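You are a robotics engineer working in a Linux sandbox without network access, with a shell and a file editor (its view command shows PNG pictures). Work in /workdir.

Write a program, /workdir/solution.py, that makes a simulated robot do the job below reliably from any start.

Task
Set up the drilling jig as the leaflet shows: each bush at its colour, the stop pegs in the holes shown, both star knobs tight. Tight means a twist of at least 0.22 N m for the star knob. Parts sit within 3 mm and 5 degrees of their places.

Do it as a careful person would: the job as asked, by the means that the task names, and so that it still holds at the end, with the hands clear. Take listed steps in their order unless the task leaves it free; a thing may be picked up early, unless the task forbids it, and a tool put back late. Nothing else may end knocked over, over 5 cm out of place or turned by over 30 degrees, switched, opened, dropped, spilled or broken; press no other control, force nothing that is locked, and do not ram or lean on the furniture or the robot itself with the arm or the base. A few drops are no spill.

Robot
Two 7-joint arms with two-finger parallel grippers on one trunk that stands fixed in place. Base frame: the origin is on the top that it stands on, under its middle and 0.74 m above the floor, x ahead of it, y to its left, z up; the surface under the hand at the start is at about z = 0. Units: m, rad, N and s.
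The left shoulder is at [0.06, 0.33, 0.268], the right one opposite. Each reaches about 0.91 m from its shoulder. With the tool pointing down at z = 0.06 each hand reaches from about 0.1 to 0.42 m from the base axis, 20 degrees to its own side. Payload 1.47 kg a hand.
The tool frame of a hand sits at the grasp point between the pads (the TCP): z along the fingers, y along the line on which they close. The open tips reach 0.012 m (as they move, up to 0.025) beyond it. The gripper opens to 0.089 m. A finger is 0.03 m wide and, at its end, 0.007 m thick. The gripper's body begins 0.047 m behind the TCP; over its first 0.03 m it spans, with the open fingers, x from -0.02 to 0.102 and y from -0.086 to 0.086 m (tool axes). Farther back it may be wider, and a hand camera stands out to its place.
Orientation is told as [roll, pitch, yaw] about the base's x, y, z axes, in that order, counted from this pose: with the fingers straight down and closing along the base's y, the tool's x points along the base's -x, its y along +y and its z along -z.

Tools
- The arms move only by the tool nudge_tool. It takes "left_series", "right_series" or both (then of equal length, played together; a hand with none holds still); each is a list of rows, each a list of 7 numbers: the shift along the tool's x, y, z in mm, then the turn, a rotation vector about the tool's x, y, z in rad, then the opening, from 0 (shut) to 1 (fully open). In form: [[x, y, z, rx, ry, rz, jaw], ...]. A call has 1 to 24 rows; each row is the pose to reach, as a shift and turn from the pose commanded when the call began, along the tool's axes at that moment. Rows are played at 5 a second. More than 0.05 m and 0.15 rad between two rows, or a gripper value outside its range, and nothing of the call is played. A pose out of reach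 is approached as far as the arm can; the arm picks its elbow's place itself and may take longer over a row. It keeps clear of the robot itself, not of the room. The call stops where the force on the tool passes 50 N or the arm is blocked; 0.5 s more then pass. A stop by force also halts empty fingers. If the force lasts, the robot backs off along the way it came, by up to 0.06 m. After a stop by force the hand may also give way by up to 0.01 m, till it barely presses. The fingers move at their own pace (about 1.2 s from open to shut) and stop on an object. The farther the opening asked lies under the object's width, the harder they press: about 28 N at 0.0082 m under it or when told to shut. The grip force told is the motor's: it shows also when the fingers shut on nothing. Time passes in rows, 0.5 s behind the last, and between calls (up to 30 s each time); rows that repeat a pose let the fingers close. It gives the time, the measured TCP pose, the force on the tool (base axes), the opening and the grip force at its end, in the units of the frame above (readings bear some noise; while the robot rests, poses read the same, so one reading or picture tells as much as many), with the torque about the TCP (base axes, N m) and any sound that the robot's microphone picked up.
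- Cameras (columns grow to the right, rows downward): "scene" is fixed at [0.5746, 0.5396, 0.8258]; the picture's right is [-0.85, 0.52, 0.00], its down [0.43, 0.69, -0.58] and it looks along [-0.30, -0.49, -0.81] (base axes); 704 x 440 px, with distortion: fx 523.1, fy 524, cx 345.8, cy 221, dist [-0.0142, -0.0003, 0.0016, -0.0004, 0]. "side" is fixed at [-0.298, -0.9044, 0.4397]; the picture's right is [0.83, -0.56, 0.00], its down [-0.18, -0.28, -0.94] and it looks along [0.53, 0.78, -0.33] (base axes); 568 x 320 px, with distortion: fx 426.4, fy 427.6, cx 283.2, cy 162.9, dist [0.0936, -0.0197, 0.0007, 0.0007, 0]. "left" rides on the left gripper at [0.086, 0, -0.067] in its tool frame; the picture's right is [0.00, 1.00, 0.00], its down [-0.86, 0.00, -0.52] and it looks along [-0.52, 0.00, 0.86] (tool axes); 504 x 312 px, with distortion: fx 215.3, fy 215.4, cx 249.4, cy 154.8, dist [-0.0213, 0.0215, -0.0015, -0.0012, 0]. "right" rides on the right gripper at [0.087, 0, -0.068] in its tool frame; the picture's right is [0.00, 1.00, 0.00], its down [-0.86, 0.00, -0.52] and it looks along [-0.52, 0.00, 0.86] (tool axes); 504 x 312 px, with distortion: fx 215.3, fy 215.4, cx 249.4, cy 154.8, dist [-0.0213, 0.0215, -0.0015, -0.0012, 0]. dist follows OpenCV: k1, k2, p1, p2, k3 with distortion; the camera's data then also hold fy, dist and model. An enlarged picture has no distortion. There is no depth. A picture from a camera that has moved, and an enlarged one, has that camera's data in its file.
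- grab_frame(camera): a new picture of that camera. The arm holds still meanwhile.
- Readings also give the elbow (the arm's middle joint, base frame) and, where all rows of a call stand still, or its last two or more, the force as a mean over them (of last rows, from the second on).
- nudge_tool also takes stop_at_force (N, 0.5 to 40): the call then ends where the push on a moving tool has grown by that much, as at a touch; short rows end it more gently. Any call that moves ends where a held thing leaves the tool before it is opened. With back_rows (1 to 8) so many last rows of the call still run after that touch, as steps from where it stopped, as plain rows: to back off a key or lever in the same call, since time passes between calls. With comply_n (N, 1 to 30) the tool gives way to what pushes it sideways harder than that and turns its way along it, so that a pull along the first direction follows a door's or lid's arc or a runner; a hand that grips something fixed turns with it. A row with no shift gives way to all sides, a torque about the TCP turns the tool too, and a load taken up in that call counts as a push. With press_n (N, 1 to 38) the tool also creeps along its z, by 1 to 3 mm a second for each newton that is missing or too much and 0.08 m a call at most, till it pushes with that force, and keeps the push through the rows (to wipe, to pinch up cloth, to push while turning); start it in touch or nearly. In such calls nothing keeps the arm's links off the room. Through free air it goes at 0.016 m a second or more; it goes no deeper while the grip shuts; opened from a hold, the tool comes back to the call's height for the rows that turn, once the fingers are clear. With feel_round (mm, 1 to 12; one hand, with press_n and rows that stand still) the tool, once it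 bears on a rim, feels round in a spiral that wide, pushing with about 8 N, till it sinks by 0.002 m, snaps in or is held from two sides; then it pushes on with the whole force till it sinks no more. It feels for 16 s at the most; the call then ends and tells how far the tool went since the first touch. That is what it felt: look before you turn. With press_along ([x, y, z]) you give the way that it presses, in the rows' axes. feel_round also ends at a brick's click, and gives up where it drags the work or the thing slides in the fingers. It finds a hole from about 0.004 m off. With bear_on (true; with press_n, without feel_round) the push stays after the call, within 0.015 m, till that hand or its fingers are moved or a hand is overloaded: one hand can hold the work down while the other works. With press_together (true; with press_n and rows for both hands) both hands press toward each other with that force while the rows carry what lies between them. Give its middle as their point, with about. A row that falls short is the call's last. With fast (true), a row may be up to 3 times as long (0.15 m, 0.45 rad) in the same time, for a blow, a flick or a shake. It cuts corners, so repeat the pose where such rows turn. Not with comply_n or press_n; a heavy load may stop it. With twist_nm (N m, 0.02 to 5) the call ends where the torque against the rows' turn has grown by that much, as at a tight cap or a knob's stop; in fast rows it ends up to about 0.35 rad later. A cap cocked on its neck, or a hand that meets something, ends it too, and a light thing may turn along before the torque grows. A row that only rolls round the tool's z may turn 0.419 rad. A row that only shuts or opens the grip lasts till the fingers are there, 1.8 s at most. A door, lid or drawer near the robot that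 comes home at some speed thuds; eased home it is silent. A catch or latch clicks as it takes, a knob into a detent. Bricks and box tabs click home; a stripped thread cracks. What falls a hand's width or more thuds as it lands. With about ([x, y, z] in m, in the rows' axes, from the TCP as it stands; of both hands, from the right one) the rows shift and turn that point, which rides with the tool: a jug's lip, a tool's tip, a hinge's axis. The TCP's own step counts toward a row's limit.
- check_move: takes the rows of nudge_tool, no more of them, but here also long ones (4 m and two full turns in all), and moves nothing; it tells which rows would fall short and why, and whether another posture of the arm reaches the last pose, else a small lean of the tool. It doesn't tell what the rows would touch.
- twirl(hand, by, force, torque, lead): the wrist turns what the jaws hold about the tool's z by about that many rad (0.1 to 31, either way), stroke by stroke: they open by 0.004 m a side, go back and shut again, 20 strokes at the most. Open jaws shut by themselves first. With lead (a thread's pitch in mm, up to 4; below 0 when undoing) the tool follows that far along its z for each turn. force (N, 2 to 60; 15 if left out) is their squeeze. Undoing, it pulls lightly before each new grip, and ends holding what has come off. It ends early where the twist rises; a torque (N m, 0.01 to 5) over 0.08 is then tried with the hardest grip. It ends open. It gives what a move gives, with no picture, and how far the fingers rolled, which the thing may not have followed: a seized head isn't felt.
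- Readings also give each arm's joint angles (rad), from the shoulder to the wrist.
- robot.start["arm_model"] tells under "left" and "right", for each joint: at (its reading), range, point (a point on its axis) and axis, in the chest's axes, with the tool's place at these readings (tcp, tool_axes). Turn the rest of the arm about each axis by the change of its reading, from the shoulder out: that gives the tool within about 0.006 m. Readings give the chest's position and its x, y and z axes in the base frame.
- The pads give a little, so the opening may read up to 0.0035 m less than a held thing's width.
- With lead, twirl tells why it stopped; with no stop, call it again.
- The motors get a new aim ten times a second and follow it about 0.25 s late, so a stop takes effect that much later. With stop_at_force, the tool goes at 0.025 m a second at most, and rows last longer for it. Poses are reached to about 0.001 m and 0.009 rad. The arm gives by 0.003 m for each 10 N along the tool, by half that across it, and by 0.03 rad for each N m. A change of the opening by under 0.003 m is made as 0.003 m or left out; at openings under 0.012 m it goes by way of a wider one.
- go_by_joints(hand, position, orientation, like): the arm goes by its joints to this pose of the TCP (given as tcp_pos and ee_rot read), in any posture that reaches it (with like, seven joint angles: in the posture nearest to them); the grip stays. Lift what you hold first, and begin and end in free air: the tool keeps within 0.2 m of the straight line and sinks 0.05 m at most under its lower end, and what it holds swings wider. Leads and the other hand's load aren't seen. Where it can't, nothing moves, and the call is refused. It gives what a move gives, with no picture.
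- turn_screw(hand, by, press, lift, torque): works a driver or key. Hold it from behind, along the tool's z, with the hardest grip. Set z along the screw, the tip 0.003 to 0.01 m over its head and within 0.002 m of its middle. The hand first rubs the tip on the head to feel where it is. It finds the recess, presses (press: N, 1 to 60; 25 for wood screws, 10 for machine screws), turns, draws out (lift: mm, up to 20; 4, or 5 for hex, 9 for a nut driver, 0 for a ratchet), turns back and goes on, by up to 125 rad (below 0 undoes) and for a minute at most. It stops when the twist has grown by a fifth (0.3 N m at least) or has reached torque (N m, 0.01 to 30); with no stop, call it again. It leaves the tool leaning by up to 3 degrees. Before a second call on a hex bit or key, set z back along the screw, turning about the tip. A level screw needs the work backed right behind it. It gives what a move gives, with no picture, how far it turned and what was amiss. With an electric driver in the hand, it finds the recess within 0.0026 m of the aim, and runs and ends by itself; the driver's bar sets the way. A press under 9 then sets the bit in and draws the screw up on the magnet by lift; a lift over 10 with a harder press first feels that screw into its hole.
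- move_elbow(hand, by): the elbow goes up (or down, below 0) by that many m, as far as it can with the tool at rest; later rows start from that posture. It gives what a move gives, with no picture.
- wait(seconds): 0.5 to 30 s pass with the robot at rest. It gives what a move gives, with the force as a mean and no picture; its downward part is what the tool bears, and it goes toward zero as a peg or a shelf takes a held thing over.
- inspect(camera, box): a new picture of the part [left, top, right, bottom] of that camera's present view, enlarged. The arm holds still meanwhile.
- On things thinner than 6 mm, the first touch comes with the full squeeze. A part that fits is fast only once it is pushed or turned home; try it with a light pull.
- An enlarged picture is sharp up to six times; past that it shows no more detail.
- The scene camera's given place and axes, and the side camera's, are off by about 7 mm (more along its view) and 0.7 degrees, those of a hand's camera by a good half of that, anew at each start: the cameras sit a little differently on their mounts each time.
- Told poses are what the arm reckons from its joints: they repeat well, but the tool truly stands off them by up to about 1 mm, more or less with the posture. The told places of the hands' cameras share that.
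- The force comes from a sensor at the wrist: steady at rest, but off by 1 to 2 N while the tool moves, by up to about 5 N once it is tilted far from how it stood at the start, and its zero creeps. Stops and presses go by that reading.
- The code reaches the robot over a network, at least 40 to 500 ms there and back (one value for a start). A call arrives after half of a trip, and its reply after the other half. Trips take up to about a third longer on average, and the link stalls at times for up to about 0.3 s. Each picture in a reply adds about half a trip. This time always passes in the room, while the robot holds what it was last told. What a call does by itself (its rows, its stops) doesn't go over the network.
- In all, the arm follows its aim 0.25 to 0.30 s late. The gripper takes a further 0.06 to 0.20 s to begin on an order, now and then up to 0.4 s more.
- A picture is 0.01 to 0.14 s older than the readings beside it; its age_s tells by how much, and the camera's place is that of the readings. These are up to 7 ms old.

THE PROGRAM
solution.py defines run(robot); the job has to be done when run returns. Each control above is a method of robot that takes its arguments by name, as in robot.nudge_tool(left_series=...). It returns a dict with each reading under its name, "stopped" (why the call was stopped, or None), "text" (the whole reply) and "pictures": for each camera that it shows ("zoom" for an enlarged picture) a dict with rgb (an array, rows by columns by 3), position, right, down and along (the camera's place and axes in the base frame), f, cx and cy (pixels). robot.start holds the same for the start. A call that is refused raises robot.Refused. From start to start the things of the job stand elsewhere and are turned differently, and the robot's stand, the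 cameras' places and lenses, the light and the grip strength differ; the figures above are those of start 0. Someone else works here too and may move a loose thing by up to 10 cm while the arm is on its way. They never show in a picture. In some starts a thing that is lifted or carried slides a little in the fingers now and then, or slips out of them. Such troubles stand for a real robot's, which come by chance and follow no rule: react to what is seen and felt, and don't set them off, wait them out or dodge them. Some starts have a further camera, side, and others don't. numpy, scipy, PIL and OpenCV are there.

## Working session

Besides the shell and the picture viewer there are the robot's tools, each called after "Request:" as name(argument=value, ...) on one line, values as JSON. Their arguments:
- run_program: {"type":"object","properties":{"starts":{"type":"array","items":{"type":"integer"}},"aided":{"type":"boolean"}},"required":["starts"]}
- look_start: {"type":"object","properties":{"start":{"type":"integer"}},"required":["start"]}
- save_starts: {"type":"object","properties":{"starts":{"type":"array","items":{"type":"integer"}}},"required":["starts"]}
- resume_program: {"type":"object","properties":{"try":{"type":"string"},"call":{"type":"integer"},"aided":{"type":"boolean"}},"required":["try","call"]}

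Start 0 reads:
time_s: 0.0
left_tcp_pos: [0.4554, -0.0852, 0.2794]
left_ee_rot: [-0.002, 0.0, 0.0]
left_contact_force: [0.0, 0.0, 0.0]
left_ft_torque: [0.0, 0.0, 0.0]
left_finger_gap: 0.0888
left_grip_force: 0.1
left_joint angles: [0.742, 0.335, 0.084, 1.464, -0.028, 1.342, -2.314]
left_elbow: [0.1641, 0.228, 0.5281]
right_tcp_pos: [0.3493, -0.5369, 0.3668]
right_ee_rot: [0.0, 0.0, 0.0]
right_contact_force: [0.0, 0.0, 0.0]
right_ft_torque: [0.0, 0.0, 0.0]
right_finger_gap: 0.0888
right_grip_force: 0.1
right_joint angles: [-0.942, -0.419, 0.246, 2.037, 0.099, 1.513, 2.419]
right_elbow: [0.028, -0.2638, 0.5561]
chest position: [0.0, -0.0001, 0.2679]
chest axes: [[1.0, 0.0, 0.0], [0.0, 1.0, 0.0], [0.0, 0.0, 1.0]]
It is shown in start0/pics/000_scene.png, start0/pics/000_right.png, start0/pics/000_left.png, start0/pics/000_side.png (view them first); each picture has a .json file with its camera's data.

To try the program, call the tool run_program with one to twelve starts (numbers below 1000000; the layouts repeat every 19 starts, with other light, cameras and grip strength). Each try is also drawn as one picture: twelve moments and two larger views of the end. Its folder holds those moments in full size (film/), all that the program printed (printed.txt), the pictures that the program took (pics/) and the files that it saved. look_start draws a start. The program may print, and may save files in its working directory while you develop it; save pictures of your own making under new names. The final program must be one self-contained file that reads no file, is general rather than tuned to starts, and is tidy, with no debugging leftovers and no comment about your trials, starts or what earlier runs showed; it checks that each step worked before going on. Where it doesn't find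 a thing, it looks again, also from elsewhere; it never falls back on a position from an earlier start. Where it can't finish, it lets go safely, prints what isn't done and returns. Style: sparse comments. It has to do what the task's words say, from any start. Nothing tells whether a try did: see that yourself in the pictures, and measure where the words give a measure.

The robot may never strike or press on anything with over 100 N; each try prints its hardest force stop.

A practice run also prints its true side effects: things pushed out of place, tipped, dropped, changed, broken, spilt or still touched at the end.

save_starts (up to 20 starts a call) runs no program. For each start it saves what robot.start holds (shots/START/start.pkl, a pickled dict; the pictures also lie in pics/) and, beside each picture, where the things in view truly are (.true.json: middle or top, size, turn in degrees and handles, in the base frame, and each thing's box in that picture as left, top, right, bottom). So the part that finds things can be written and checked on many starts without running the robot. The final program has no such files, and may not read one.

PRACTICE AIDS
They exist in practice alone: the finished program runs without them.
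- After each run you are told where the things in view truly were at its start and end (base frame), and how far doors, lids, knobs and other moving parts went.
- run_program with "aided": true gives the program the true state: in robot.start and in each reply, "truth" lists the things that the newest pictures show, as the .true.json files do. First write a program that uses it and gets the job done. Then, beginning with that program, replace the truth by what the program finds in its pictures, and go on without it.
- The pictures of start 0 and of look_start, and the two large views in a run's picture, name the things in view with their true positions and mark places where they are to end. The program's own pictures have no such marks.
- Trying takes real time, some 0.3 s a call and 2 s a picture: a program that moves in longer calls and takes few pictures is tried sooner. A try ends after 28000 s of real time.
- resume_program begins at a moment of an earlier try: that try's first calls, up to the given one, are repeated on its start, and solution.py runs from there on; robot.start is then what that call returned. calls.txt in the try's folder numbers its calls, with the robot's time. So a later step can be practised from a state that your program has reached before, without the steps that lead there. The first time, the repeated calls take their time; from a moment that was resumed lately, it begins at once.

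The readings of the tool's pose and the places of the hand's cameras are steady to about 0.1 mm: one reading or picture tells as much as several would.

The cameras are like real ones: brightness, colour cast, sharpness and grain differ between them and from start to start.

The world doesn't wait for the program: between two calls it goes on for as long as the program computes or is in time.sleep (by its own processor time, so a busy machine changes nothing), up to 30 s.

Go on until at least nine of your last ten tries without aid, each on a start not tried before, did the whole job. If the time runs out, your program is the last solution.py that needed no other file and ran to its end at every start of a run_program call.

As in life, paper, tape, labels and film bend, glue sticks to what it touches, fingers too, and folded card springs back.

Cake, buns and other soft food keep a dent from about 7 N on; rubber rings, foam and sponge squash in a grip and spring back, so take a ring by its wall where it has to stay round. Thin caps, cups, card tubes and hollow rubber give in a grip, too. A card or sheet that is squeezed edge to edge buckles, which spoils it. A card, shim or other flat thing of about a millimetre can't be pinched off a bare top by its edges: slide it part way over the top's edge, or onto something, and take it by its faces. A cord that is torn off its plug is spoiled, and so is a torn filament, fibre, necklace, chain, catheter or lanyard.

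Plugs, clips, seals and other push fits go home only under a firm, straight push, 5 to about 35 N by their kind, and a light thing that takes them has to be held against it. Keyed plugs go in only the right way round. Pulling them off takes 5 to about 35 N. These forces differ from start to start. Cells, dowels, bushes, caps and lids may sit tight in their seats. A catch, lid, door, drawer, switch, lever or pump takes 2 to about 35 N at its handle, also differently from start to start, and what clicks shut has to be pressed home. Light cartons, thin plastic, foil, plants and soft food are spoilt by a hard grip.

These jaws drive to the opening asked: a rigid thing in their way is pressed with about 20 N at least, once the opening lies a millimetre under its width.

```bash
cd /workdir; ls -laR . | head -50; cat start0/pics/*.json; nproc; free -g; python3 -c "import cv2, numpy, scipy; print(cv2.__version__, numpy.__version__, scipy.__version__)"
```

```text
.:
total 16
drwxr-xr-x  4 agent agent 4096 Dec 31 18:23 .
drwxr-xr-x 22 root  root  4096 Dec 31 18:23 ..
drwxr-xr-x  2 agent agent 4096 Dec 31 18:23 pics
drwxr-xr-x  3 agent agent 4096 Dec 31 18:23 start0

./pics:
total 8
drwxr-xr-x 2 agent agent 4096 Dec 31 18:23 .
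drwxr-xr-x 4 agent agent 4096 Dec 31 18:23 ..

./start0:
total 12
drwxr-xr-x 3 agent agent 4096 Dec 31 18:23 .
drwxr-xr-x 4 agent agent 4096 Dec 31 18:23 ..
drwxr-xr-x 2 agent agent 4096 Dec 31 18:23 pics

./start0/pics:
total 1164
drwxr-xr-x 2 agent agent   4096 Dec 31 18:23 .
drwxr-xr-x 3 agent agent   4096 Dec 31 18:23 ..
-rw-r--r-- 1 agent agent    276 Jan  1  1970 000_left.json
-rw-r--r-- 1 agent agent 218213 Jan  1  1970 000_left.png
-rw-r--r-- 1 agent agent    275 Jan  1  1970 000_right.json
-rw-r--r-- 1 agent agent 207150 Jan  1  1970 000_right.png
-rw-r--r-- 1 agent agent    277 Jan  1  1970 000_scene.json
-rw-r--r-- 1 agent agent 431851 Jan  1  1970 000_scene.png
-rw-r--r-- 1 agent agent    275 Jan  1  1970 000_side.json
-rw-r--r-- 1 agent agent 299211 Jan  1  1970 000_side.png
{"position": [0.3698, -0.0857, 0.3461], "right": [0.0005, 1.0, -0.001], "down": [0.8561, 0.0001, 0.5168], "along": [0.5169, -0.0011, -0.8561], "f": 215.3, "cx": 249.4, "cy": 154.8, "fy": 215.4, "dist": [-0.0213, 0.0215, -0.0015, -0.0012, 0], "model": "radial", "age_s": 0.048}{"position": [0.2634, -0.537, 0.4346], "right": [0.0014, 1.0, 0.0018], "down": [0.8562, -0.0021, 0.5165], "along": [0.5165, 0.0008, -0.8562], "f": 215.3, "cx": 249.4, "cy": 154.8, "fy": 215.4, "dist": [-0.0213, 0.0215, -0.0015, -0.0012, 0], "model": "radial", "age_s": 0.019}{"position": [0.5746, 0.5396, 0.8258], "right": [-0.8531, 0.5218, 0.0], "down": [0.4251, 0.695, -0.5799], "along": [-0.3026, -0.4947, -0.8147], "f": 523.1, "cx": 345.8, "cy": 221.0, "fy": 524.0, "dist": [-0.0142, -0.0003, 0.0016, -0.0004, 0], "model": "radial", "age_s": 0.018}{"position": [-0.298, -0.9044, 0.4397], "right": [0.8304, -0.5571, 0.0], "down": [-0.1849, -0.2757, -0.9433], "along": [0.5255, 0.7833, -0.332], "f": 426.4, "cx": 283.2, "cy":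 162.9, "fy": 427.6, "dist": [0.0936, -0.0197, 0.0007, 0.0007, 0], "model": "radial", "age_s": 0.03}2
               total        used        free      shared  buff/cache   available
Mem:               3           0           3           0           0           3
Swap:              0           0           0
4.12.0 2.3.5 1.16.1
```

View /workdir/start0/pics/000_scene.png

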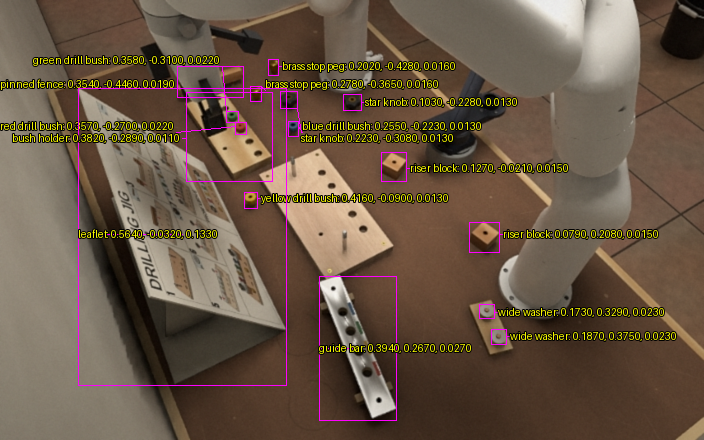

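View /workdir/start0/pics/000_right.png

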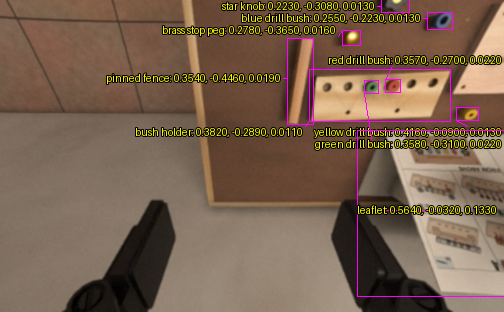

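View /workdir/start0/pics/000_left.png

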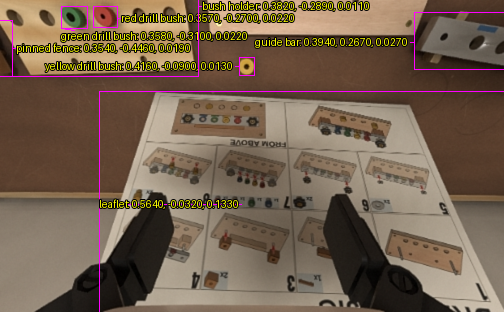

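View /workdir/start0/pics/000_side.png

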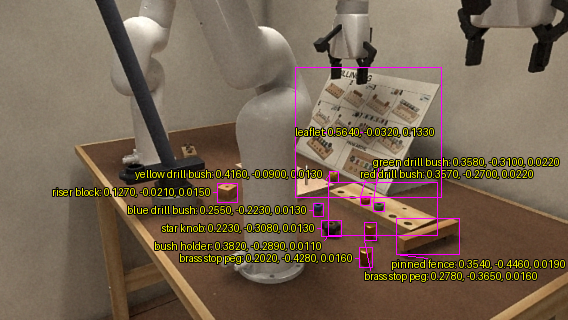

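Request:
save_starts(starts=[0,1,2,3,4,5,6,7,8,9,10,11,12,13,14,15,16,17,18])

```text
shots/0: start.pkl, pics/000_scene.true.json, pics/000_right.true.json, pics/000_left.true.json, pics/000_side.true.json
shots/1: start.pkl, pics/000_scene.true.json, pics/000_right.true.json, pics/000_left.true.json, pics/000_side.true.json
shots/2: start.pkl, pics/000_scene.true.json, pics/000_right.true.json, pics/000_left.true.json, pics/000_side.true.json
shots/3: start.pkl, pics/000_scene.true.json, pics/000_right.true.json, pics/000_left.true.json, pics/000_side.true.json
shots/4: start.pkl, pics/000_scene.true.json, pics/000_right.true.json, pics/000_left.true.json, pics/000_side.true.json
shots/5: start.pkl, pics/000_scene.true.json, pics/000_right.true.json, pics/000_left.true.json, pics/000_side.true.json
shots/6: start.pkl, pics/000_scene.true.json, pics/000_right.true.json, pics/000_left.true.json, pics/000_side.true.json
shots/7: start.pkl, pics/000_scene.true.json, pics/000_right.true.json, pics/000_left.true.json, pics/000_side.true.json
shots/8: start.pkl, pics/000_scene.true.json, pics/000_right.true.json, pics/000_left.true.json, pics/000_side.true.json
shots/9: start.pkl, pics/000_scene.true.json, pics/000_right.true.json, pics/000_left.true.json, pics/000_side.true.json
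shots/10: start.pkl, pics/000_scene.true.json, pics/000_right.true.json, pics/000_left.true.json, pics/000_side.true.json
shots/11: start.pkl, pics/000_scene.true.json, pics/000_right.true.json, pics/000_left.true.json, pics/000_side.true.json
shots/12: start.pkl, pics/000_scene.true.json, pics/000_right.true.json, pics/000_left.true.json, pics/000_side.true.json
shots/13: start.pkl, pics/000_scene.true.json, pics/000_right.true.json, pics/000_left.true.json, pics/000_side.true.json
shots/14: start.pkl, pics/000_scene.true.json, pics/000_right.true.json, pics/000_left.true.json, pics/000_side.true.json
shots/15: start.pkl, pics/000_scene.true.json, pics/000_right.true.json, pics/000_left.true.json, pics/000_side.true.json
shots/16: start.pkl, pics/000_scene.true.json, pics/000_right.true.json, pics/000_left.true.json, pics/000_side.true.json
shots/17: start.pkl, pics/000_scene.true.json, pics/000_right.true.json, pics/000_left.true.json, pics/000_side.true.json
shots/18: start.pkl, pics/000_scene.true.json, pics/000_right.true.json, pics/000_left.true.json, pics/000_side.true.json
```

```bash
cd /workdir; ls shots/0 shots/0/pics; cat shots/0/pics/000_scene.true.json; python3 -c "
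import pickle
s=pickle.load(open('shots/0/start.pkl','rb'))
for k,v in s.items():
    if k=='pictures':
        for c,p in v.items(): print(c,{a:(b.shape if a=='rgb' else b) for a,b in p.items()})
    else: print(k,':',v)
"
```

```text
shots/0:
pics
start.pkl

shots/0/pics:
000_left.json
000_left.png
000_left.true.json
000_right.json
000_right.png
000_right.true.json
000_scene.json
000_scene.png
000_scene.true.json
000_side.json
000_side.png
000_side.true.json
{"time_s": 0.0, "things": [{"name": "pinned fence", "centre": [0.354, -0.446, 0.019], "size": [0.15, 0.018, 0.037], "yaw": 177.0, "tilt": 0, "foot_top_z": [0.0, 0.037], "box": [177, 66, 243, 97]}, {"name": "red drill bush", "centre": [0.357, -0.27, 0.022], "size": [0.022, 0.022, 0.026], "yaw": -88.0, "tilt": 0, "foot_top_z": [0.009, 0.035], "box": [235, 122, 246, 134]}, {"name": "yellow drill bush", "centre": [0.416, -0.09, 0.013], "size": [0.022, 0.022, 0.026], "yaw": -71.0, "tilt": 0, "foot_top_z": [0.0, 0.027], "box": [244, 192, 257, 208]}, {"name": "green drill bush", "centre": [0.358, -0.31, 0.022], "size": [0.022, 0.022, 0.026], "yaw": -88.0, "tilt": 0, "foot_top_z": [0.009, 0.035], "box": [226, 111, 238, 122]}, {"name": "blue drill bush", "centre": [0.255, -0.223, 0.013], "size": [0.022, 0.022, 0.026], "yaw": -108.0, "tilt": 0, "foot_top_z": [0.0, 0.027], "box": [288, 121, 298, 136]}, {"name": "guide bar", "centre": [0.394, 0.267, 0.027], "size": [0.24, 0.038, 0.014], "yaw": -100.0, "tilt": 0, "foot_top_z": [0.02, 0.034], "box": [319, 276, 396, 420]}, {"name": "riser block", "centre": [0.079, 0.208, 0.015], "size": [0.036, 0.036, 0.03], "yaw": -76.0, "tilt": 0, "foot_top_z": [0.0, 0.03], "box": [469, 222, 499, 252]}, {"name": "wide washer", "centre": [0.187, 0.375, 0.023], "size": [0.024, 0.024, 0.002], "yaw":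 -106.0, "tilt": 0, "foot_top_z": [0.022, 0.025], "box": [491, 329, 506, 344]}, {"name": "brass stop peg", "centre": [0.202, -0.428, 0.016], "size": [0.022, 0.022, 0.032], "yaw": 141.0, "tilt": 0, "foot_top_z": [0.0, 0.032], "box": [268, 59, 278, 75]}, {"name": "riser block", "centre": [0.127, -0.021, 0.015], "size": [0.036, 0.036, 0.03], "yaw": 115.0, "tilt": 0, "foot_top_z": [0.0, 0.03], "box": [381, 152, 406, 181]}, {"name": "wide washer", "centre": [0.173, 0.329, 0.023], "size": [0.024, 0.024, 0.002], "yaw": -106.0, "tilt": 0, "foot_top_z": [0.022, 0.025], "box": [479, 304, 494, 318]}, {"name": "brass stop peg", "centre": [0.278, -0.365, 0.016], "size": [0.022, 0.022, 0.032], "yaw": 126.0, "tilt": 0, "foot_top_z": [0.0, 0.032], "box": [250, 86, 261, 101]}, {"name": "star knob", "centre": [0.103, -0.228, 0.013], "size": [0.04, 0.035, 0.025], "yaw": -45.0, "tilt": 0, "foot_top_z": [0.0, 0.025], "box": [343, 94, 361, 110]}, {"name": "star knob", "centre": [0.223, -0.308, 0.013], "size": [0.04, 0.035, 0.025], "yaw": 132.0, "tilt": 0, "foot_top_z": [0.0, 0.025], "box": [280, 91, 297, 108]}, {"name": "leaflet", "centre": [0.564, -0.032, 0.133], "size": [0.42, 0.193, 0.265], "yaw": -93.0, "tilt": 0, "foot_top_z": [0.0, 0.265], "box": [78, 88, 286, 385]}, {"name": "bush holder", "centre": [0.382, -0.289, 0.011], "size": [0.244, 0.088, 0.022], "yaw": -88.0, "tilt": 0, "foot_top_z": [0.0, 0.022], "box": [186, 92, 272, 181]}]}stopped : None
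text : time_s: 0.0
left_tcp_pos: [0.4554, -0.0852, 0.2794]
left_ee_rot: [-0.002, 0.0, 0.0]
left_contact_force: [0.0, 0.0, 0.0]
left_ft_torque: [0.0, 0.0, 0.0]
left_finger_gap: 0.0888
left_grip_force: 0.1
left_joint angles: [0.742, 0.335, 0.084, 1.464, -0.028, 1.342, -2.314]
left_elbow: [0.1641, 0.228, 0.5281]
right_tcp_pos: [0.3493, -0.5369, 0.3668]
right_ee_rot: [0.0, 0.0, 0.0]
right_contact_force: [0.0, 0.0, 0.0]
right_ft_torque: [0.0, 0.0, 0.0]
right_finger_gap: 0.0888
right_grip_force: 0.1
right_joint angles: [-0.942, -0.419, 0.246, 2.037, 0.099, 1.513, 2.419]
right_elbow: [0.028, -0.2638, 0.5561]
chest position: [0.0, -0.0001, 0.2679]
chest axes: [[1.0, 0.0, 0.0], [0.0, 1.0, 0.0], [0.0, 0.0, 1.0]]
time_s : 0.0
left_tcp_pos : [0.4554, -0.0852, 0.2794]
left_ee_rot : [-0.002, 0.0, 0.0]
left_contact_force : [0.0, 0.0, 0.0]
left_ft_torque : [0.0, 0.0, 0.0]
left_finger_gap : 0.0888
left_grip_force : 0.1
left_joint angles : [0.742, 0.335, 0.084, 1.464, -0.028, 1.342, -2.314]
left_elbow : [0.1641, 0.228, 0.5281]
right_tcp_pos : [0.3493, -0.5369, 0.3668]
right_ee_rot : [0.0, 0.0, 0.0]
right_contact_force : [0.0, 0.0, 0.0]
right_ft_torque : [0.0, 0.0, 0.0]
right_finger_gap : 0.0888
right_grip_force : 0.1
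right_joint angles : [-0.942, -0.419, 0.246, 2.037, 0.099, 1.513, 2.419]
right_elbow : [0.028, -0.2638, 0.5561]
chest position : [0.0, -0.0001, 0.2679]
chest axes : [[1.0, 0.0, 0.0], [0.0, 1.0, 0.0], [0.0, 0.0, 1.0]]
scene {'position': array([0.5746, 0.5396, 0.8258]), 'right': array([-0.8531,  0.5218,  0.    ]), 'down': array([ 0.4251,  0.695 , -0.5799]), 'along': array([-0.3026, -0.4947, -0.8147]), 'f': 523.1, 'cx': 345.8, 'cy': 221.0, 'fy': 524.0, 'dist': array([-0.0142, -0.0003,  0.0016, -0.0004,  0.    ]), 'model': 'radial', 'age_s': 0.018, 'rgb': (440, 704, 3)}
right {'position': array([ 0.2634, -0.537 ,  0.4346]), 'right': array([0.0014, 1.    , 0.0018]), 'down': array([ 0.8562, -0.0021,  0.5165]), 'along': array([ 5.165e-01,  8.000e-04, -8.562e-01]), 'f': 215.3, 'cx': 249.4, 'cy': 154.8, 'fy': 215.4, 'dist': array([-0.0213,  0.0215, -0.0015, -0.0012,  0.    ]), 'model': 'radial', 'age_s': 0.019, 'rgb': (312, 504, 3)}
left {'position': array([ 0.3698, -0.0857,  0.3461]), 'right': array([ 5.e-04,  1.e+00, -1.e-03]), 'down': array([8.561e-01, 1.000e-04, 5.168e-01]), 'along': array([ 0.5169, -0.0011, -0.8561]), 'f': 215.3, 'cx': 249.4, 'cy': 154.8, 'fy': 215.4, 'dist': array([-0.0213,  0.0215, -0.0015, -0.0012,  0.    ]), 'model': 'radial', 'age_s': 0.048, 'rgb': (312, 504, 3)}
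side {'position': array([-0.298 , -0.9044,  0.4397]), 'right': array([ 0.8304, -0.5571,  0.    ]), 'down': array([-0.1849, -0.2757, -0.9433]), 'along': array([ 0.5255,  0.7833, -0.332 ]), 'f': 426.4, 'cx': 283.2, 'cy': 162.9, 'fy': 427.6, 'dist': array([ 0.0936, -0.0197,  0.0007,  0.0007,  0.    ]), 'model': 'radial', 'age_s': 0.03, 'rgb': (320, 568, 3)}
arm_model : {'left': {'at': [0.74124, 0.33475, 0.08447, 1.46381, -0.02705, 1.34233, -2.31361], 'range': [[-3.05433, 3.05433], [-2.02458, 2.05949], [-3.05433, 3.05433], [-0.05236, 3.15905], [-3.05433, 3.05433], [-1.65806, 3.10669], [-3.05433, 3.05433]], 'point': [[0.06, 0.33, 0.0], [0.06, 0.33, 0.0], [0.131, 0.265, 0.2768], [0.1644, 0.2284, 0.2596], [0.4037, -0.0286, 0.2582], [0.4037, -0.0286, 0.2582], [0.4552, -0.0848, 0.1613]], 'axis': [[0.0, 0.0, -1.0], [0.6752, 0.7376, 0.0], [-0.2423, 0.2218, -0.9445], [0.7316, 0.6812, -0.0277], [-0.6595, 0.7174, 0.2246], [0.736, 0.677, -0.0013], [-0.0004, 0.0023, 1.0]], 'slides': [False, False, False, False, False, False, False], 'tcp': [0.4553, -0.0851, 0.0115], 'tool_axes': [[-1.0, -0.0008, -0.0004], [-0.0008, 1.0, -0.0023], [0.0004, -0.0023, -1.0]]}, 'right': {'at': [-0.94265, -0.41958, 0.24609, 2.0368, 0.10001, 1.5139, 2.41885], 'range': [[-3.05433, 3.05433], [-2.02458, 2.05949], [-3.05433, 3.05433], [-0.05236, 3.15905], [-3.05433, 3.05433], [-1.65806, 3.10669], [-3.05433, 3.05433]], 'point': [[0.06, -0.33, 0.0], [0.06, -0.33, 0.0], [-0.0102, -0.2334, 0.2676], [0.0275, -0.2635, 0.2884], [0.2924, -0.4868, 0.3457], [0.2924, -0.4868, 0.3457], [0.3494, -0.5371, 0.2487]], 'axis': [[0.0, 0.0, 1.0], [0.8091, 0.5877, 0.0], [-0.2394, 0.3297, 0.9132], [0.6539, 0.75, -0.0993], [0.7487, -0.6604, -0.0573], [0.6615, 0.75, 0.0004], [0.0, 0.0006, -1.0]], 'slides': [False, False, False, False, False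, False, False], 'tcp': [0.3494, -0.537, 0.0989], 'tool_axes': [[-1.0, 0.0, 0.0], [0.0, 1.0, 0.0006], [0.0, 0.0006, -1.0]]}}
```

```bash
cd /workdir; mkdir -p tmp; python3 -c "
import pickle, numpy as np, cv2
ims=[]
for i in range(19):
    s=pickle.load(open(f'shots/{i}/start.pkl','rb'))
    p=s['pictures']
    print(i, {c:(p[c]['rgb'].shape[:2],p[c]['f']) for c in p}, p['scene']['position'], s['left_tcp_pos'], s['right_tcp_pos'], s['chest position'], s['arm_model']['left']['point'][0],s['arm_model']['right']['point'][0])
    im=cv2.resize(p['scene']['rgb'],(704,440)); cv2.putText(im,str(i),(10,30),0,1,(255,255,0),2); ims.append(im)
ims.append(ims[0]*0)
for k in range(0,20,4):
    m=np.vstack([np.hstack(ims[k:k+2]),np.hstack(ims[k+2:k+4])])
    cv2.imwrite(f'tmp/m{k//4}.png',m[...,::-1])
"
```

```text
0 {'scene': ((440, 704), 523.1), 'right': ((312, 504), 215.3), 'left': ((312, 504), 215.3), 'side': ((320, 568), 426.4)} [0.5746 0.5396 0.8258] [0.4554, -0.0852, 0.2794] [0.3493, -0.5369, 0.3668] [0.0, -0.0001, 0.2679] [0.06, 0.33, 0.0] [0.06, -0.33, 0.0]
1 {'scene': ((440, 704), 590.6), 'right': ((312, 504), 215.3), 'left': ((312, 504), 215.3), 'side': ((320, 568), 426.4)} [-0.4311 -1.1325  0.9316] [0.3861, 0.0662, 0.2958] [0.2786, -0.6658, 0.3002] [-0.0002, 0.0, 0.268] [0.06, 0.33, 0.0] [0.06, -0.33, 0.0]
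2 {'scene': ((440, 704), 572.2), 'right': ((312, 504), 215.3), 'left': ((312, 504), 215.3), 'side': ((320, 568), 426.4)} [ 0.155  -0.8239  0.901 ] [0.3851, -0.0694, 0.32] [0.3488, -0.4535, 0.3765] [0.0, -0.0002, 0.2679] [0.06, 0.33, 0.0] [0.06, -0.33, 0.0]
3 {'scene': ((440, 704), 486.1), 'right': ((312, 504), 215.3), 'left': ((312, 504), 215.3), 'side': ((320, 568), 426.4)} [ 0.4842 -0.875   0.6998] [0.3614, 0.1512, 0.3713] [0.3249, -0.2187, 0.3576] [-0.0, -0.0001, 0.268] [0.06, 0.33, 0.0] [0.06, -0.33, 0.0]
4 {'scene': ((440, 704), 535.8), 'right': ((312, 504), 215.3), 'left': ((312, 504), 215.3), 'side': ((320, 568), 426.4)} [ 0.4327 -0.8294  0.7373] [0.379, 0.0981, 0.3009] [0.4425, -0.3319, 0.2987] [-0.0002, 0.0001, 0.2682] [0.06, 0.33, 0.0] [0.06, -0.33, 0.0]
5 {'scene': ((440, 704), 590.6), 'right': ((312, 504), 215.3), 'left': ((312, 504), 215.3), 'side': ((320, 568), 426.4)} [ 0.5219 -1.2009  0.8834] [0.4626, -0.0124, 0.3223] [0.3756, -0.4049, 0.3598] [-0.0, -0.0, 0.2679] [0.06, 0.33, 0.0] [0.06, -0.33, 0.0]
6 {'scene': ((440, 704), 590.6), 'right': ((312, 504), 215.3), 'left': ((312, 504), 215.3), 'side': ((320, 568), 306.7)} [ 0.4945 -0.9426  0.8077] [0.374, 0.2725, 0.3206] [0.4632, 0.0081, 0.3016] [0.0001, -0.0001, 0.2682] [0.06, 0.33, 0.0] [0.06, -0.33, 0.0]
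7 {'scene': ((440, 704), 463.1), 'right': ((312, 504), 215.3), 'left': ((312, 504), 215.3), 'side': ((320, 568), 426.4)} [ 0.2925 -0.7576  0.7037] [0.4109, 0.2125, 0.302] [0.4479, -0.1165, 0.271] [-0.0001, 0.0, 0.2677] [0.06, 0.33, 0.0] [0.06, -0.33, 0.0]
8 {'scene': ((440, 704), 472.8), 'right': ((312, 504), 215.3), 'left': ((312, 504), 215.3), 'side': ((320, 568), 420.4)} [ 0.3906 -0.6645  0.8612] [0.4651, 0.2247, 0.301] [0.3739, -0.1155, 0.3219] [-0.0, -0.0001, 0.2682] [0.06, 0.33, 0.0] [0.06, -0.33, 0.0]
9 {'scene': ((440, 704), 590.6), 'right': ((312, 504), 215.3), 'left': ((312, 504), 215.3), 'side': ((320, 568), 402.7)} [-0.2021 -0.2955  0.9553] [0.4271, 0.1781, 0.2739] [0.3491, -0.1767, 0.3628] [-0.0, 0.0, 0.268] [0.06, 0.33, 0.0] [0.06, -0.33, 0.0]
10 {'scene': ((440, 704), 332.8), 'right': ((312, 504), 215.3), 'left': ((312, 504), 215.3), 'side': ((320, 568), 397.0)} [-0.0978  0.0145  0.7785] [0.4031, 0.2274, 0.2925] [0.4437, -0.1296, 0.2735] [-0.0001, 0.0, 0.2682] [0.06, 0.33, 0.0] [0.06, -0.33, 0.0]
11 {'scene': ((440, 704), 590.6), 'right': ((312, 504), 215.3), 'left': ((312, 504), 215.3), 'side': ((320, 568), 426.4)} [ 0.154  -0.7503  0.8844] [0.4624, -0.0122, 0.3299] [0.4548, -0.4326, 0.314] [-0.0, -0.0, 0.268] [0.06, 0.33, 0.0] [0.06, -0.33, 0.0]
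12 {'scene': ((440, 704), 554.6), 'right': ((312, 504), 215.3), 'left': ((312, 504), 215.3), 'side': ((320, 568), 426.4)} [ 0.3937 -0.648   0.885 ] [0.44, 0.1434, 0.2745] [0.3663, -0.1389, 0.3562] [-0.0001, 0.0, 0.2679] [0.06, 0.33, 0.0] [0.06, -0.33, 0.0]
13 {'scene': ((440, 704), 433.7), 'right': ((312, 504), 215.3), 'left': ((312, 504), 215.3), 'side': ((320, 568), 426.4)} [ 0.2562 -0.6265  0.6952] [0.3788, 0.2653, 0.2895] [0.3891, -0.0453, 0.2984] [0.0, -0.0, 0.2681] [0.06, 0.33, 0.0] [0.06, -0.33, 0.0]
14 {'scene': ((440, 704), 590.6), 'right': ((312, 504), 215.3), 'left': ((312, 504), 215.3), 'side': ((320, 568), 331.7)} [ 0.5457 -0.6842  1.2218] [0.4402, 0.1437, 0.2667] [0.3985, -0.2354, 0.2747] [0.0001, 0.0001, 0.2678] [0.06, 0.33, 0.0] [0.06, -0.33, 0.0]
15 {'scene': ((440, 704), 452.4), 'right': ((312, 504), 215.3), 'left': ((312, 504), 215.3), 'side': ((320, 568), 426.4)} [ 0.2772 -0.852   0.692 ] [0.3192, 0.0301, 0.3767] [0.3922, -0.394, 0.3632] [0.0001, 0.0, 0.2679] [0.06, 0.33, 0.0] [0.06, -0.33, 0.0]
16 {'scene': ((440, 704), 590.6), 'right': ((312, 504), 215.3), 'left': ((312, 504), 215.3), 'side': ((320, 568), 284.5)} [ 0.2377 -0.8739  0.8567] [0.3813, 0.5154, 0.2996] [0.4626, 0.0063, 0.3639] [0.0, 0.0, 0.2682] [0.06, 0.33, 0.0] [0.06, -0.33, 0.0]
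17 {'scene': ((440, 704), 543.1), 'right': ((312, 504), 215.3), 'left': ((312, 504), 215.3), 'side': ((320, 568), 374.1)} [-0.1938 -0.274   0.8964] [0.4818, 0.3382, 0.2826] [0.3828, -0.0821, 0.3646] [0.0001, -0.0001, 0.2682] [0.06, 0.33, 0.0] [0.06, -0.33, 0.0]
18 {'scene': ((440, 704), 567.5), 'right': ((312, 504), 215.3), 'left': ((312, 504), 215.3), 'side': ((320, 568), 426.4)} [-0.2092 -0.4963  0.9754] [0.3879, 0.0527, 0.3145] [0.3584, -0.2926, 0.33] [-0.0, -0.0, 0.2681] [0.06, 0.33, 0.0] [0.06, -0.33, 0.0]
```

View /workdir/tmp/m0.png

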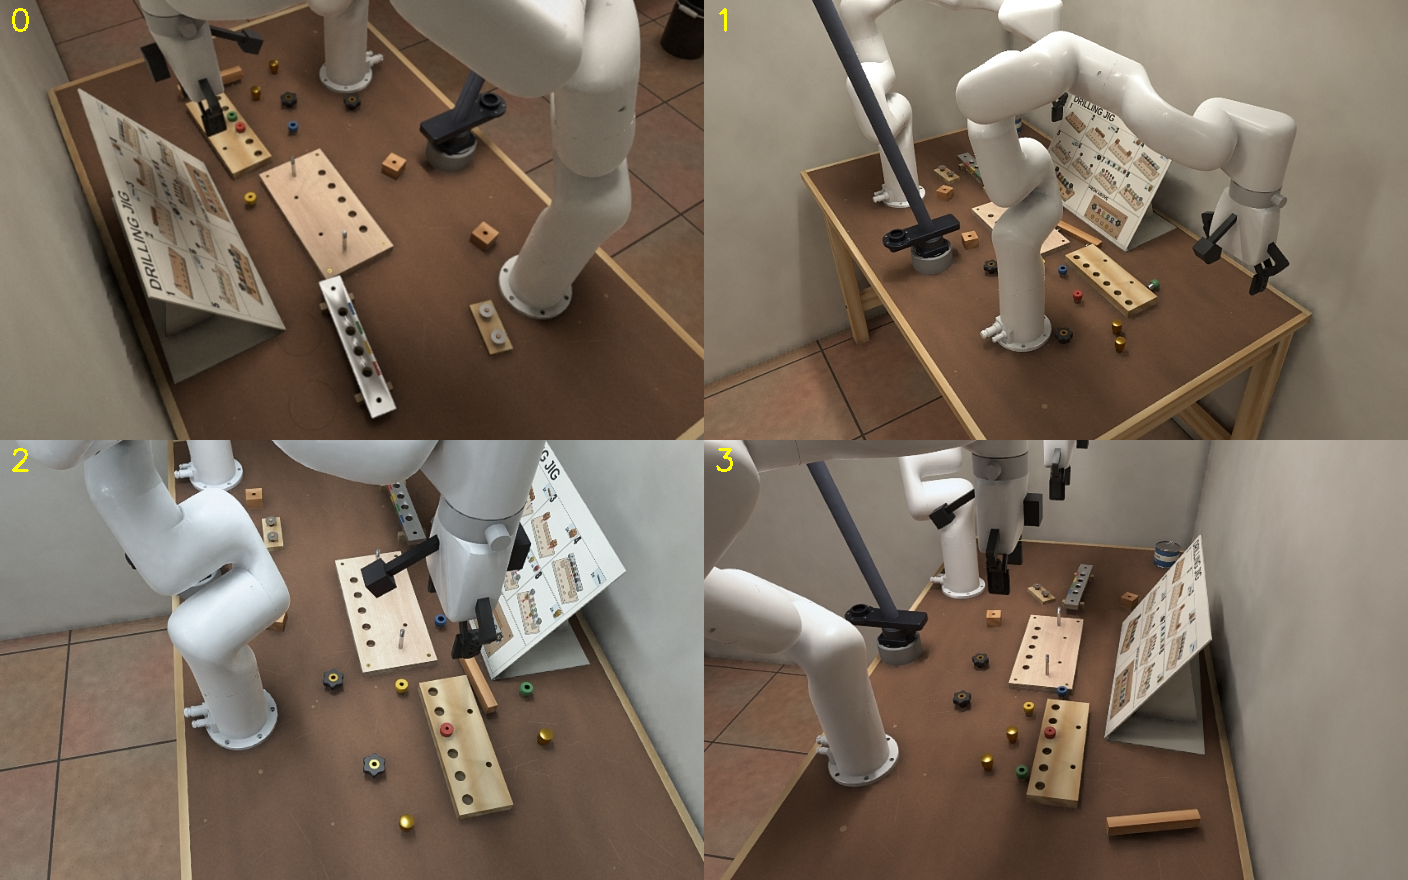

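View /workdir/tmp/m1.png

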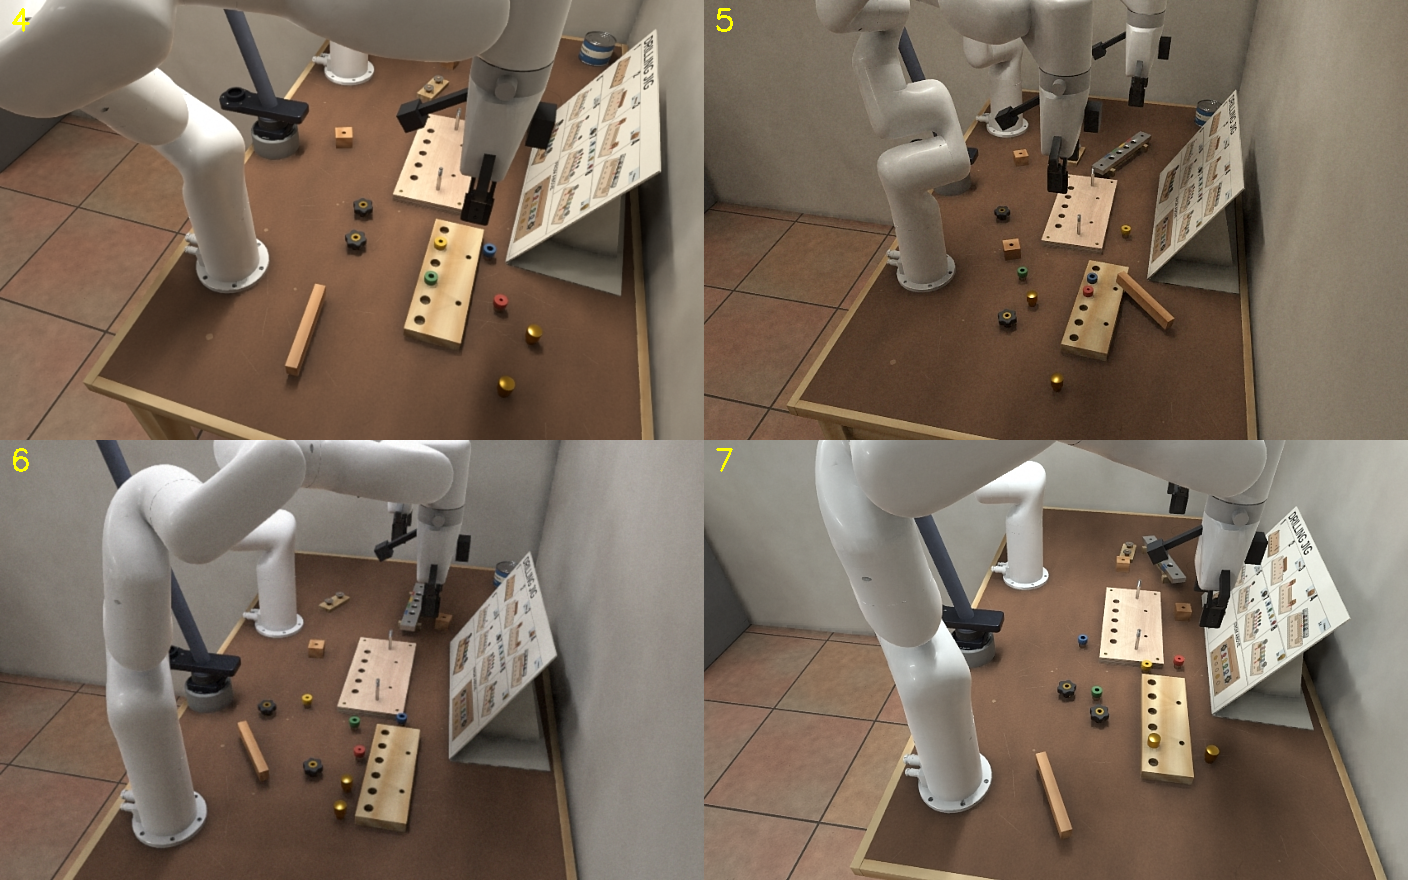

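View /workdir/tmp/m2.png

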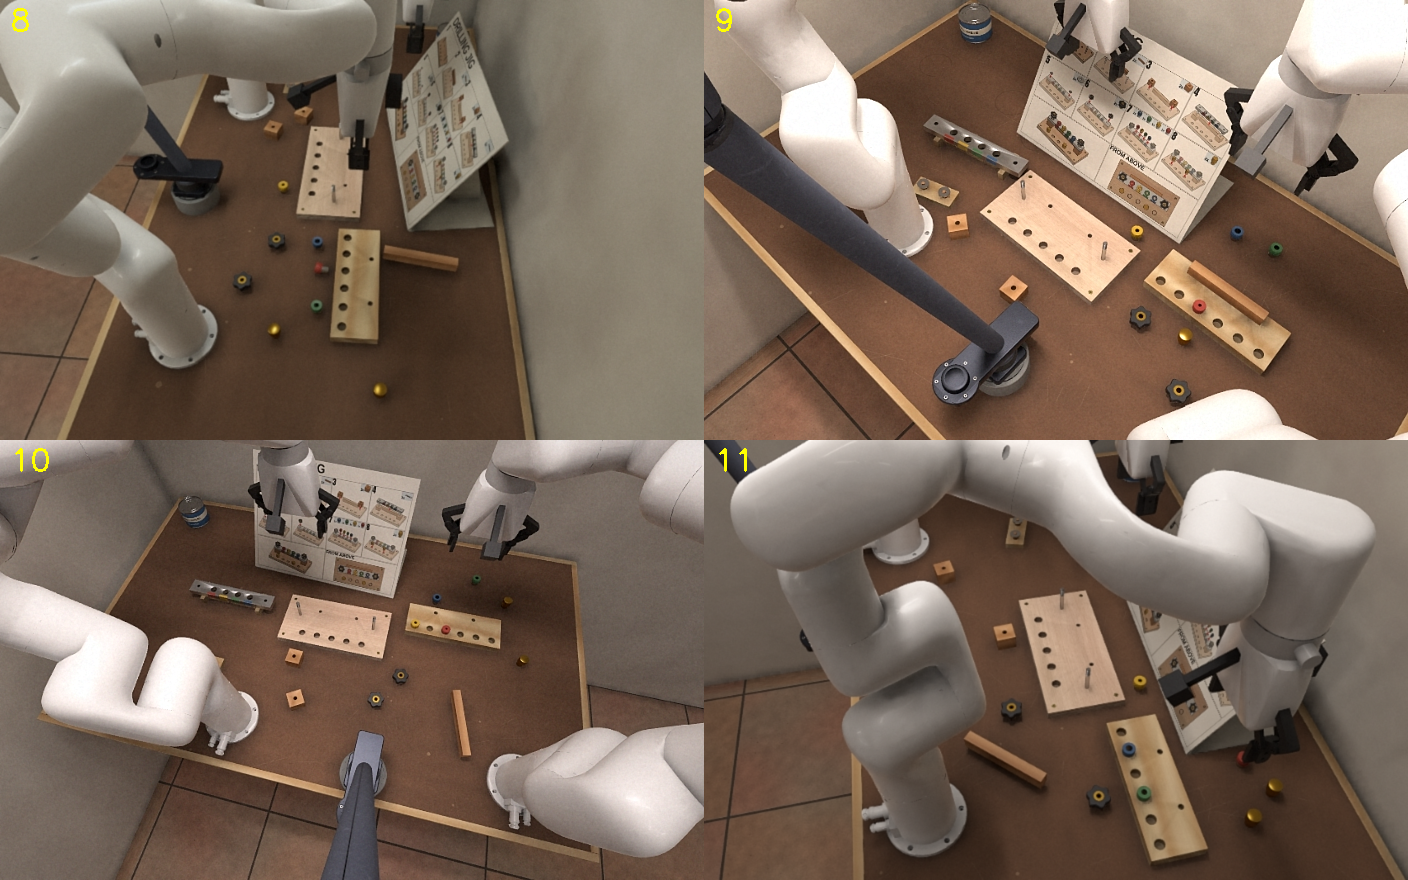

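```bash
cd /workdir; python3 -c "
import json,glob
for i in range(19):
    T={}
    for f in glob.glob(f'shots/{i}/pics/*.true.json'):
        for t in json.load(open(f))['things']:
            T[(t['name'],tuple(t['centre']))]=t
    print('---',i,len(T))
    o=[]
    for k in sorted(T):
        t=T[k]; c=t['centre']
        n=t['name'].replace(' drill bush','').replace('brass stop ','').replace('wide ','').replace(' block','').replace('star ','').replace('pinned ','')
        extra={a:b for a,b in t.items() if a not in('name','centre','size','yaw','tilt','foot_top_z','box')}
        s=f'{n}({c[0]*1e3:.0f},{c[1]*1e3:.0f},{c[2]*1e3:.0f}'
        if n in('guide bar','fence','leaflet','bush holder','riser'): s+=f' y{t[\"yaw\"]:.0f}'
        if t['tilt']: s+=f' T{t[\"tilt\"]}'
        if n=='leaflet': s+=str(t['size'])
        o.append(s+')'+(str(extra) if extra else ''))
    print(' '.join(o))
"
```

```text
--- 0 16
blue(255,-223,13) peg(202,-428,16) peg(278,-365,16) bush holder(382,-289,11 y-88) green(358,-310,22) guide bar(394,267,27 y-100) leaflet(564,-32,133 y-93[0.42, 0.193, 0.265]) fence(354,-446,19 y177) red(357,-270,22) riser(79,208,15 y-76) riser(127,-21,15 y115) knob(103,-228,13) knob(223,-308,13) washer(173,329,23) washer(187,375,23) yellow(416,-90,13)
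--- 1 16
bar rest(298,298,10) blue(240,-226,13) peg(200,-492,16) peg(227,-448,16) green(393,-382,10 T77) guide bar(298,298,27 y-91) leaflet(519,-24,133 y-88[0.42, 0.193, 0.265]) fence(361,-116,9 y104 T90) red(216,-320,13) riser(112,12,15 y78) riser(160,258,15 y119) knob(104,-116,13) knob(117,-404,13) washer(215,392,23) washer(220,344,23) yellow(209,-175,13)
--- 2 16
blue(455,-205,13) peg(294,-573,16) peg(559,-475,16) bush holder(422,-455,11 y-90) green(562,-380,13) guide bar(461,120,27 y-89) leaflet(611,-133,133 y-90[0.42, 0.193, 0.265]) fence(479,-336,19 y-84) red(398,-435,22) riser(141,214,15 y175) riser(146,-136,15 y-111) knob(230,-295,13) knob(266,-470,13) washer(167,80,23) washer(168,128,23) yellow(346,-332,13)
--- 3 16
blue(405,-103,13) peg(294,-315,16) peg(325,-241,16) bush holder(422,-255,11 y-90) green(361,-329,13) guide bar(397,351,27 y-95) fence(590,-402,19 y-165) red(398,-235,22) riser(192,161,15 y-80) riser(542,307,15 y152) knob(199,-155,13) knob(204,-20,13) washer holder(293,319,13) washer(277,337,23) washer(308,300,23) yellow(344,-164,13)
--- 4 16
blue(482,-178,13) peg(539,-425,16) peg(569,-325,16) bush holder(422,-255,11 y-90) green(398,-275,22) guide bar(437,304,27 y-84) leaflet(620,22,133 y-93[0.42, 0.193, 0.265]) fence(236,-424,19 y-86) red(514,-281,13) riser(138,51,15 y-70) riser(298,442,15 y164) knob(241,-142,13) knob(252,-224,13) washer(275,287,23) washer(288,333,23) yellow(398,-196,22)
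--- 5 16
bar rest(423,217,10) blue(420,-301,22) peg(309,-375,16) peg(400,-566,16) bush holder(441,-363,11 y-93) green(271,-306,13) guide bar(423,217,27 y-117) leaflet(629,-45,133 y-90[0.42, 0.193, 0.265]) fence(531,-340,23 y138 T6) red(418,-341,22) riser(150,147,15 y117) riser(227,-233,15 y-157) knob(169,-108,13) knob(273,-437,13) washer holder(291,203,13) yellow(471,-116,13)
--- 6 16
blue(425,-4,13) peg(349,-203,16) peg(350,-266,16) bush holder(422,-155,11 y-90) green(332,-35,13) guide bar(404,463,27 y-94) leaflet(614,126,133 y-87[0.42, 0.193, 0.265]) fence(155,-160,19 y-55) red(357,-119,13) riser(189,220,15 y-85) riser(485,412,15 y79) knob(140,-23,13) knob(278,-175,13) washer(168,447,23) washer(190,490,23) yellow(218,17,13)
--- 7 16
blue(244,61,13) peg(398,-215,24) peg(501,-220,16) bush holder(422,-155,11 y-90) green(287,-99,13) guide bar(435,452,27 y-71) leaflet(623,95,133 y-92[0.42, 0.193, 0.265]) fence(232,-344,19 y-65) red(457,22,13) riser(324,420,15 y-177) riser(478,212,15 y94) knob(226,-96,13) knob(296,-154,13) washer(334,479,23) washer(340,526,23) yellow(387,-5,13)
--- 8 16
bar rest(345,387,10) blue(291,-114,13) peg(233,-315,16) peg(432,-410,16) bush holder(379,-197,11 y-89) green(305,-260,13) guide bar(345,387,27 y-86) leaflet(548,163,133 y-82[0.42, 0.193, 0.265]) fence(505,-140,19 y172) red(305,-171,10 T77) riser(142,220,15 y-16) riser(211,283,15 y67) knob(152,-216,13) knob(204,-115,13) washer(161,394,23) yellow(195,34,13)
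--- 9 16
bar rest(290,363,10) blue(476,-150,13) peg(159,-290,16) peg(240,-198,16) green(493,-222,13) guide bar(290,363,27 y-80) leaflet(486,130,133 y-89[0.42, 0.193, 0.265]) fence(350,-205,28 y-90) red(298,-185,22) riser(109,74,15 y4) riser(135,247,15 y-36) knob(158,-244,13) knob(219,-121,13) washer(155,368,23) washer(169,322,23) yellow(350,-11,13)
--- 10 16
bar rest(380,450,10) blue(499,-102,13) peg(357,-334,16) peg(528,-290,16) bush holder(422,-155,11 y-90) green(590,-204,13) guide bar(380,450,27 y-92) leaflet(591,219,133 y-93[0.42, 0.193, 0.265]) fence(162,-193,19 y14) red(398,-135,22) riser(131,191,15 y-148) riser(237,227,15 y88) knob(173,5,13) knob(247,-42,13) washer holder(178,450,13) yellow(398,-55,22)
--- 11 16
blue(398,-295,22) peg(553,-446,16) peg(607,-405,16) bush holder(422,-355,11 y-90) green(398,-375,22) guide bar(448,261,27 y-73) leaflet(597,-102,133 y-91[0.42, 0.193, 0.265]) fence(196,-267,19 y136) red(582,-347,13) riser(146,205,15 y99) riser(241,2,15 y3) knob(224,-169,13) knob(329,-362,13) washer(314,291,23) washer(328,337,23) yellow(461,-161,13)
--- 12 16
bar rest(357,365,10) blue(220,-115,13) peg(194,-161,16) peg(211,-303,16) green(267,-134,13) guide bar(357,365,27 y-86) leaflet(575,101,133 y-88[0.42, 0.193, 0.265]) fence(439,-336,28 y-137) red(365,-213,22) riser(157,27,15 y126) riser(179,203,15 y-167) knob(79,58,13) knob(139,-232,13) washer(195,311,23) washer(211,357,23) yellow(439,-18,13)
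--- 13 16
blue(270,-117,13) peg(341,-284,16) peg(362,-237,16) bush holder(437,-166,11 y-90) green(413,-186,22) guide bar(385,496,27 y-79) leaflet(620,206,133 y-87[0.42, 0.193, 0.265]) fence(560,-102,19 y119) red(413,-146,22) riser(456,191,15 y-119) riser(582,480,15 y-155) knob(74,-48,13) knob(162,-196,13) washer(169,431,23) washer(184,385,23) yellow(281,-62,13)
--- 14 16
blue(458,-35,13) peg(221,-282,16) peg(409,-294,24) bush holder(435,-235,11 y-91) green(410,-254,22) guide bar(407,313,27 y-73) leaflet(619,53,133 y-91[0.42, 0.193, 0.265]) fence(539,-254,22 y-154 T5) red(411,-214,22) riser(237,90,15 y-30) riser(279,266,15 y7) knob(183,-206,13) knob(302,-294,13) washer(160,377,23) washer(187,337,23) yellow(288,-187,13)
--- 15 16
bar rest(374,199,10) blue(490,-100,13) peg(234,-490,16) peg(266,-437,16) bush holder(422,-378,11 y-90) green(398,-398,22) guide bar(374,199,27 y-82) fence(192,-277,19 y133) red(347,-309,13) riser(119,221,15 y-124) riser(454,60,15 y-55) knob(217,-107,13) knob(292,-313,13) washer(293,254,23) washer(294,302,23) yellow(464,-175,13)
--- 16 16
bar rest(377,502,10) blue(478,181,13) peg(345,-52,16) peg(411,-124,24) green(410,-84,22) guide bar(377,502,27 y-91) fence(155,-159,19 y28) red(409,-44,22) riser(195,301,15 y-45) riser(213,395,15 y-145) knob(151,-37,13) knob(221,176,13) washer holder(264,487,13) washer(259,511,23) washer(269,464,23) yellow(361,27,10 T81)
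--- 17 16
bar rest(417,406,10) blue(317,-10,13) peg(246,-244,16) peg(335,-249,16) bush holder(422,-155,11 y-90) green(398,-175,22) guide bar(417,406,27 y-64) leaflet(609,102,133 y-91[0.42, 0.193, 0.265]) fence(484,-54,9 y96 T90) red(352,-150,13) riser(146,160,15 y131) riser(462,172,15 y176) knob(145,67,13) knob(174,-161,13) washer holder(207,512,13) yellow(241,19,13)
--- 18 16
blue(454,-210,13 T180) peg(315,-407,24) peg(319,-367,24) bush holder(348,-309,11 y-95) green(322,-327,22) guide bar(389,299,27 y-97) leaflet(569,0,133 y-90[0.42, 0.193, 0.265]) fence(526,-328,19 y133) red(325,-287,22) riser(74,206,15 y-10) riser(152,25,15 y-58) knob(153,-62,13) knob(193,-235,13) washer(280,216,23) washer(288,263,23) yellow(416,-125,13)
```

```bash
cd /workdir; cat > solution.py <<'EOF'
import numpy as np, cv2, pickle, time
from scipy.spatial.transform import Rotation as Rot
R0 = np.diag([-1., 1., -1.])
def rot(rpy): return Rot.from_euler('xyz', rpy).as_matrix() @ R0
def run(robot):
    s = robot.start
    print(s.get('truth'))
    r = robot.grab_frame(camera='scene'); print(r['text']); print(r.keys())
    th = {t['name']: t for t in s['truth']}
    L = np.array(th['leaflet']['centre'])
    # right hand: yaw 180 so that the camera looks forward
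    r = robot.inspect(camera='scene', box=th['leaflet']['box']); print(r['text'], {k:(v.shape if k=='rgb' else v) for k,v in r['pictures']['zoom'].items()})
    r = robot.go_by_joints(hand='left', position=[0.36, L[1], 0.30], orientation=[0, -0.35, 0]); print(r['text'])
    r = robot.grab_frame(camera='left'); print(r['text'])
    for box in ([100,20,400,220],[130,40,260,120],[250,40,380,120],[130,110,260,200],[250,110,380,200]):
        r = robot.inspect(camera='left', box=box); print(r['text'], {k:(v.shape if k=='rgb' else v) for k,v in r['pictures']['zoom'].items()})
    r = robot.nudge_tool(left_series=[[0,0,-10,0,0,0,1],[0,0,-20,0,0,0,1]]); print(r['text']); print(r.keys(), r['pictures'].keys())
    r = robot.check_move(left_series=[[0,0,-10,0,0,0,1],[0,0,-900,0,0,0,1]]); print(r['text']); print(r.keys())
    r = robot.wait(seconds=0.5); print(r['text'])
    print(r.get('truth'))
EOF
```

```text
(no output)
```

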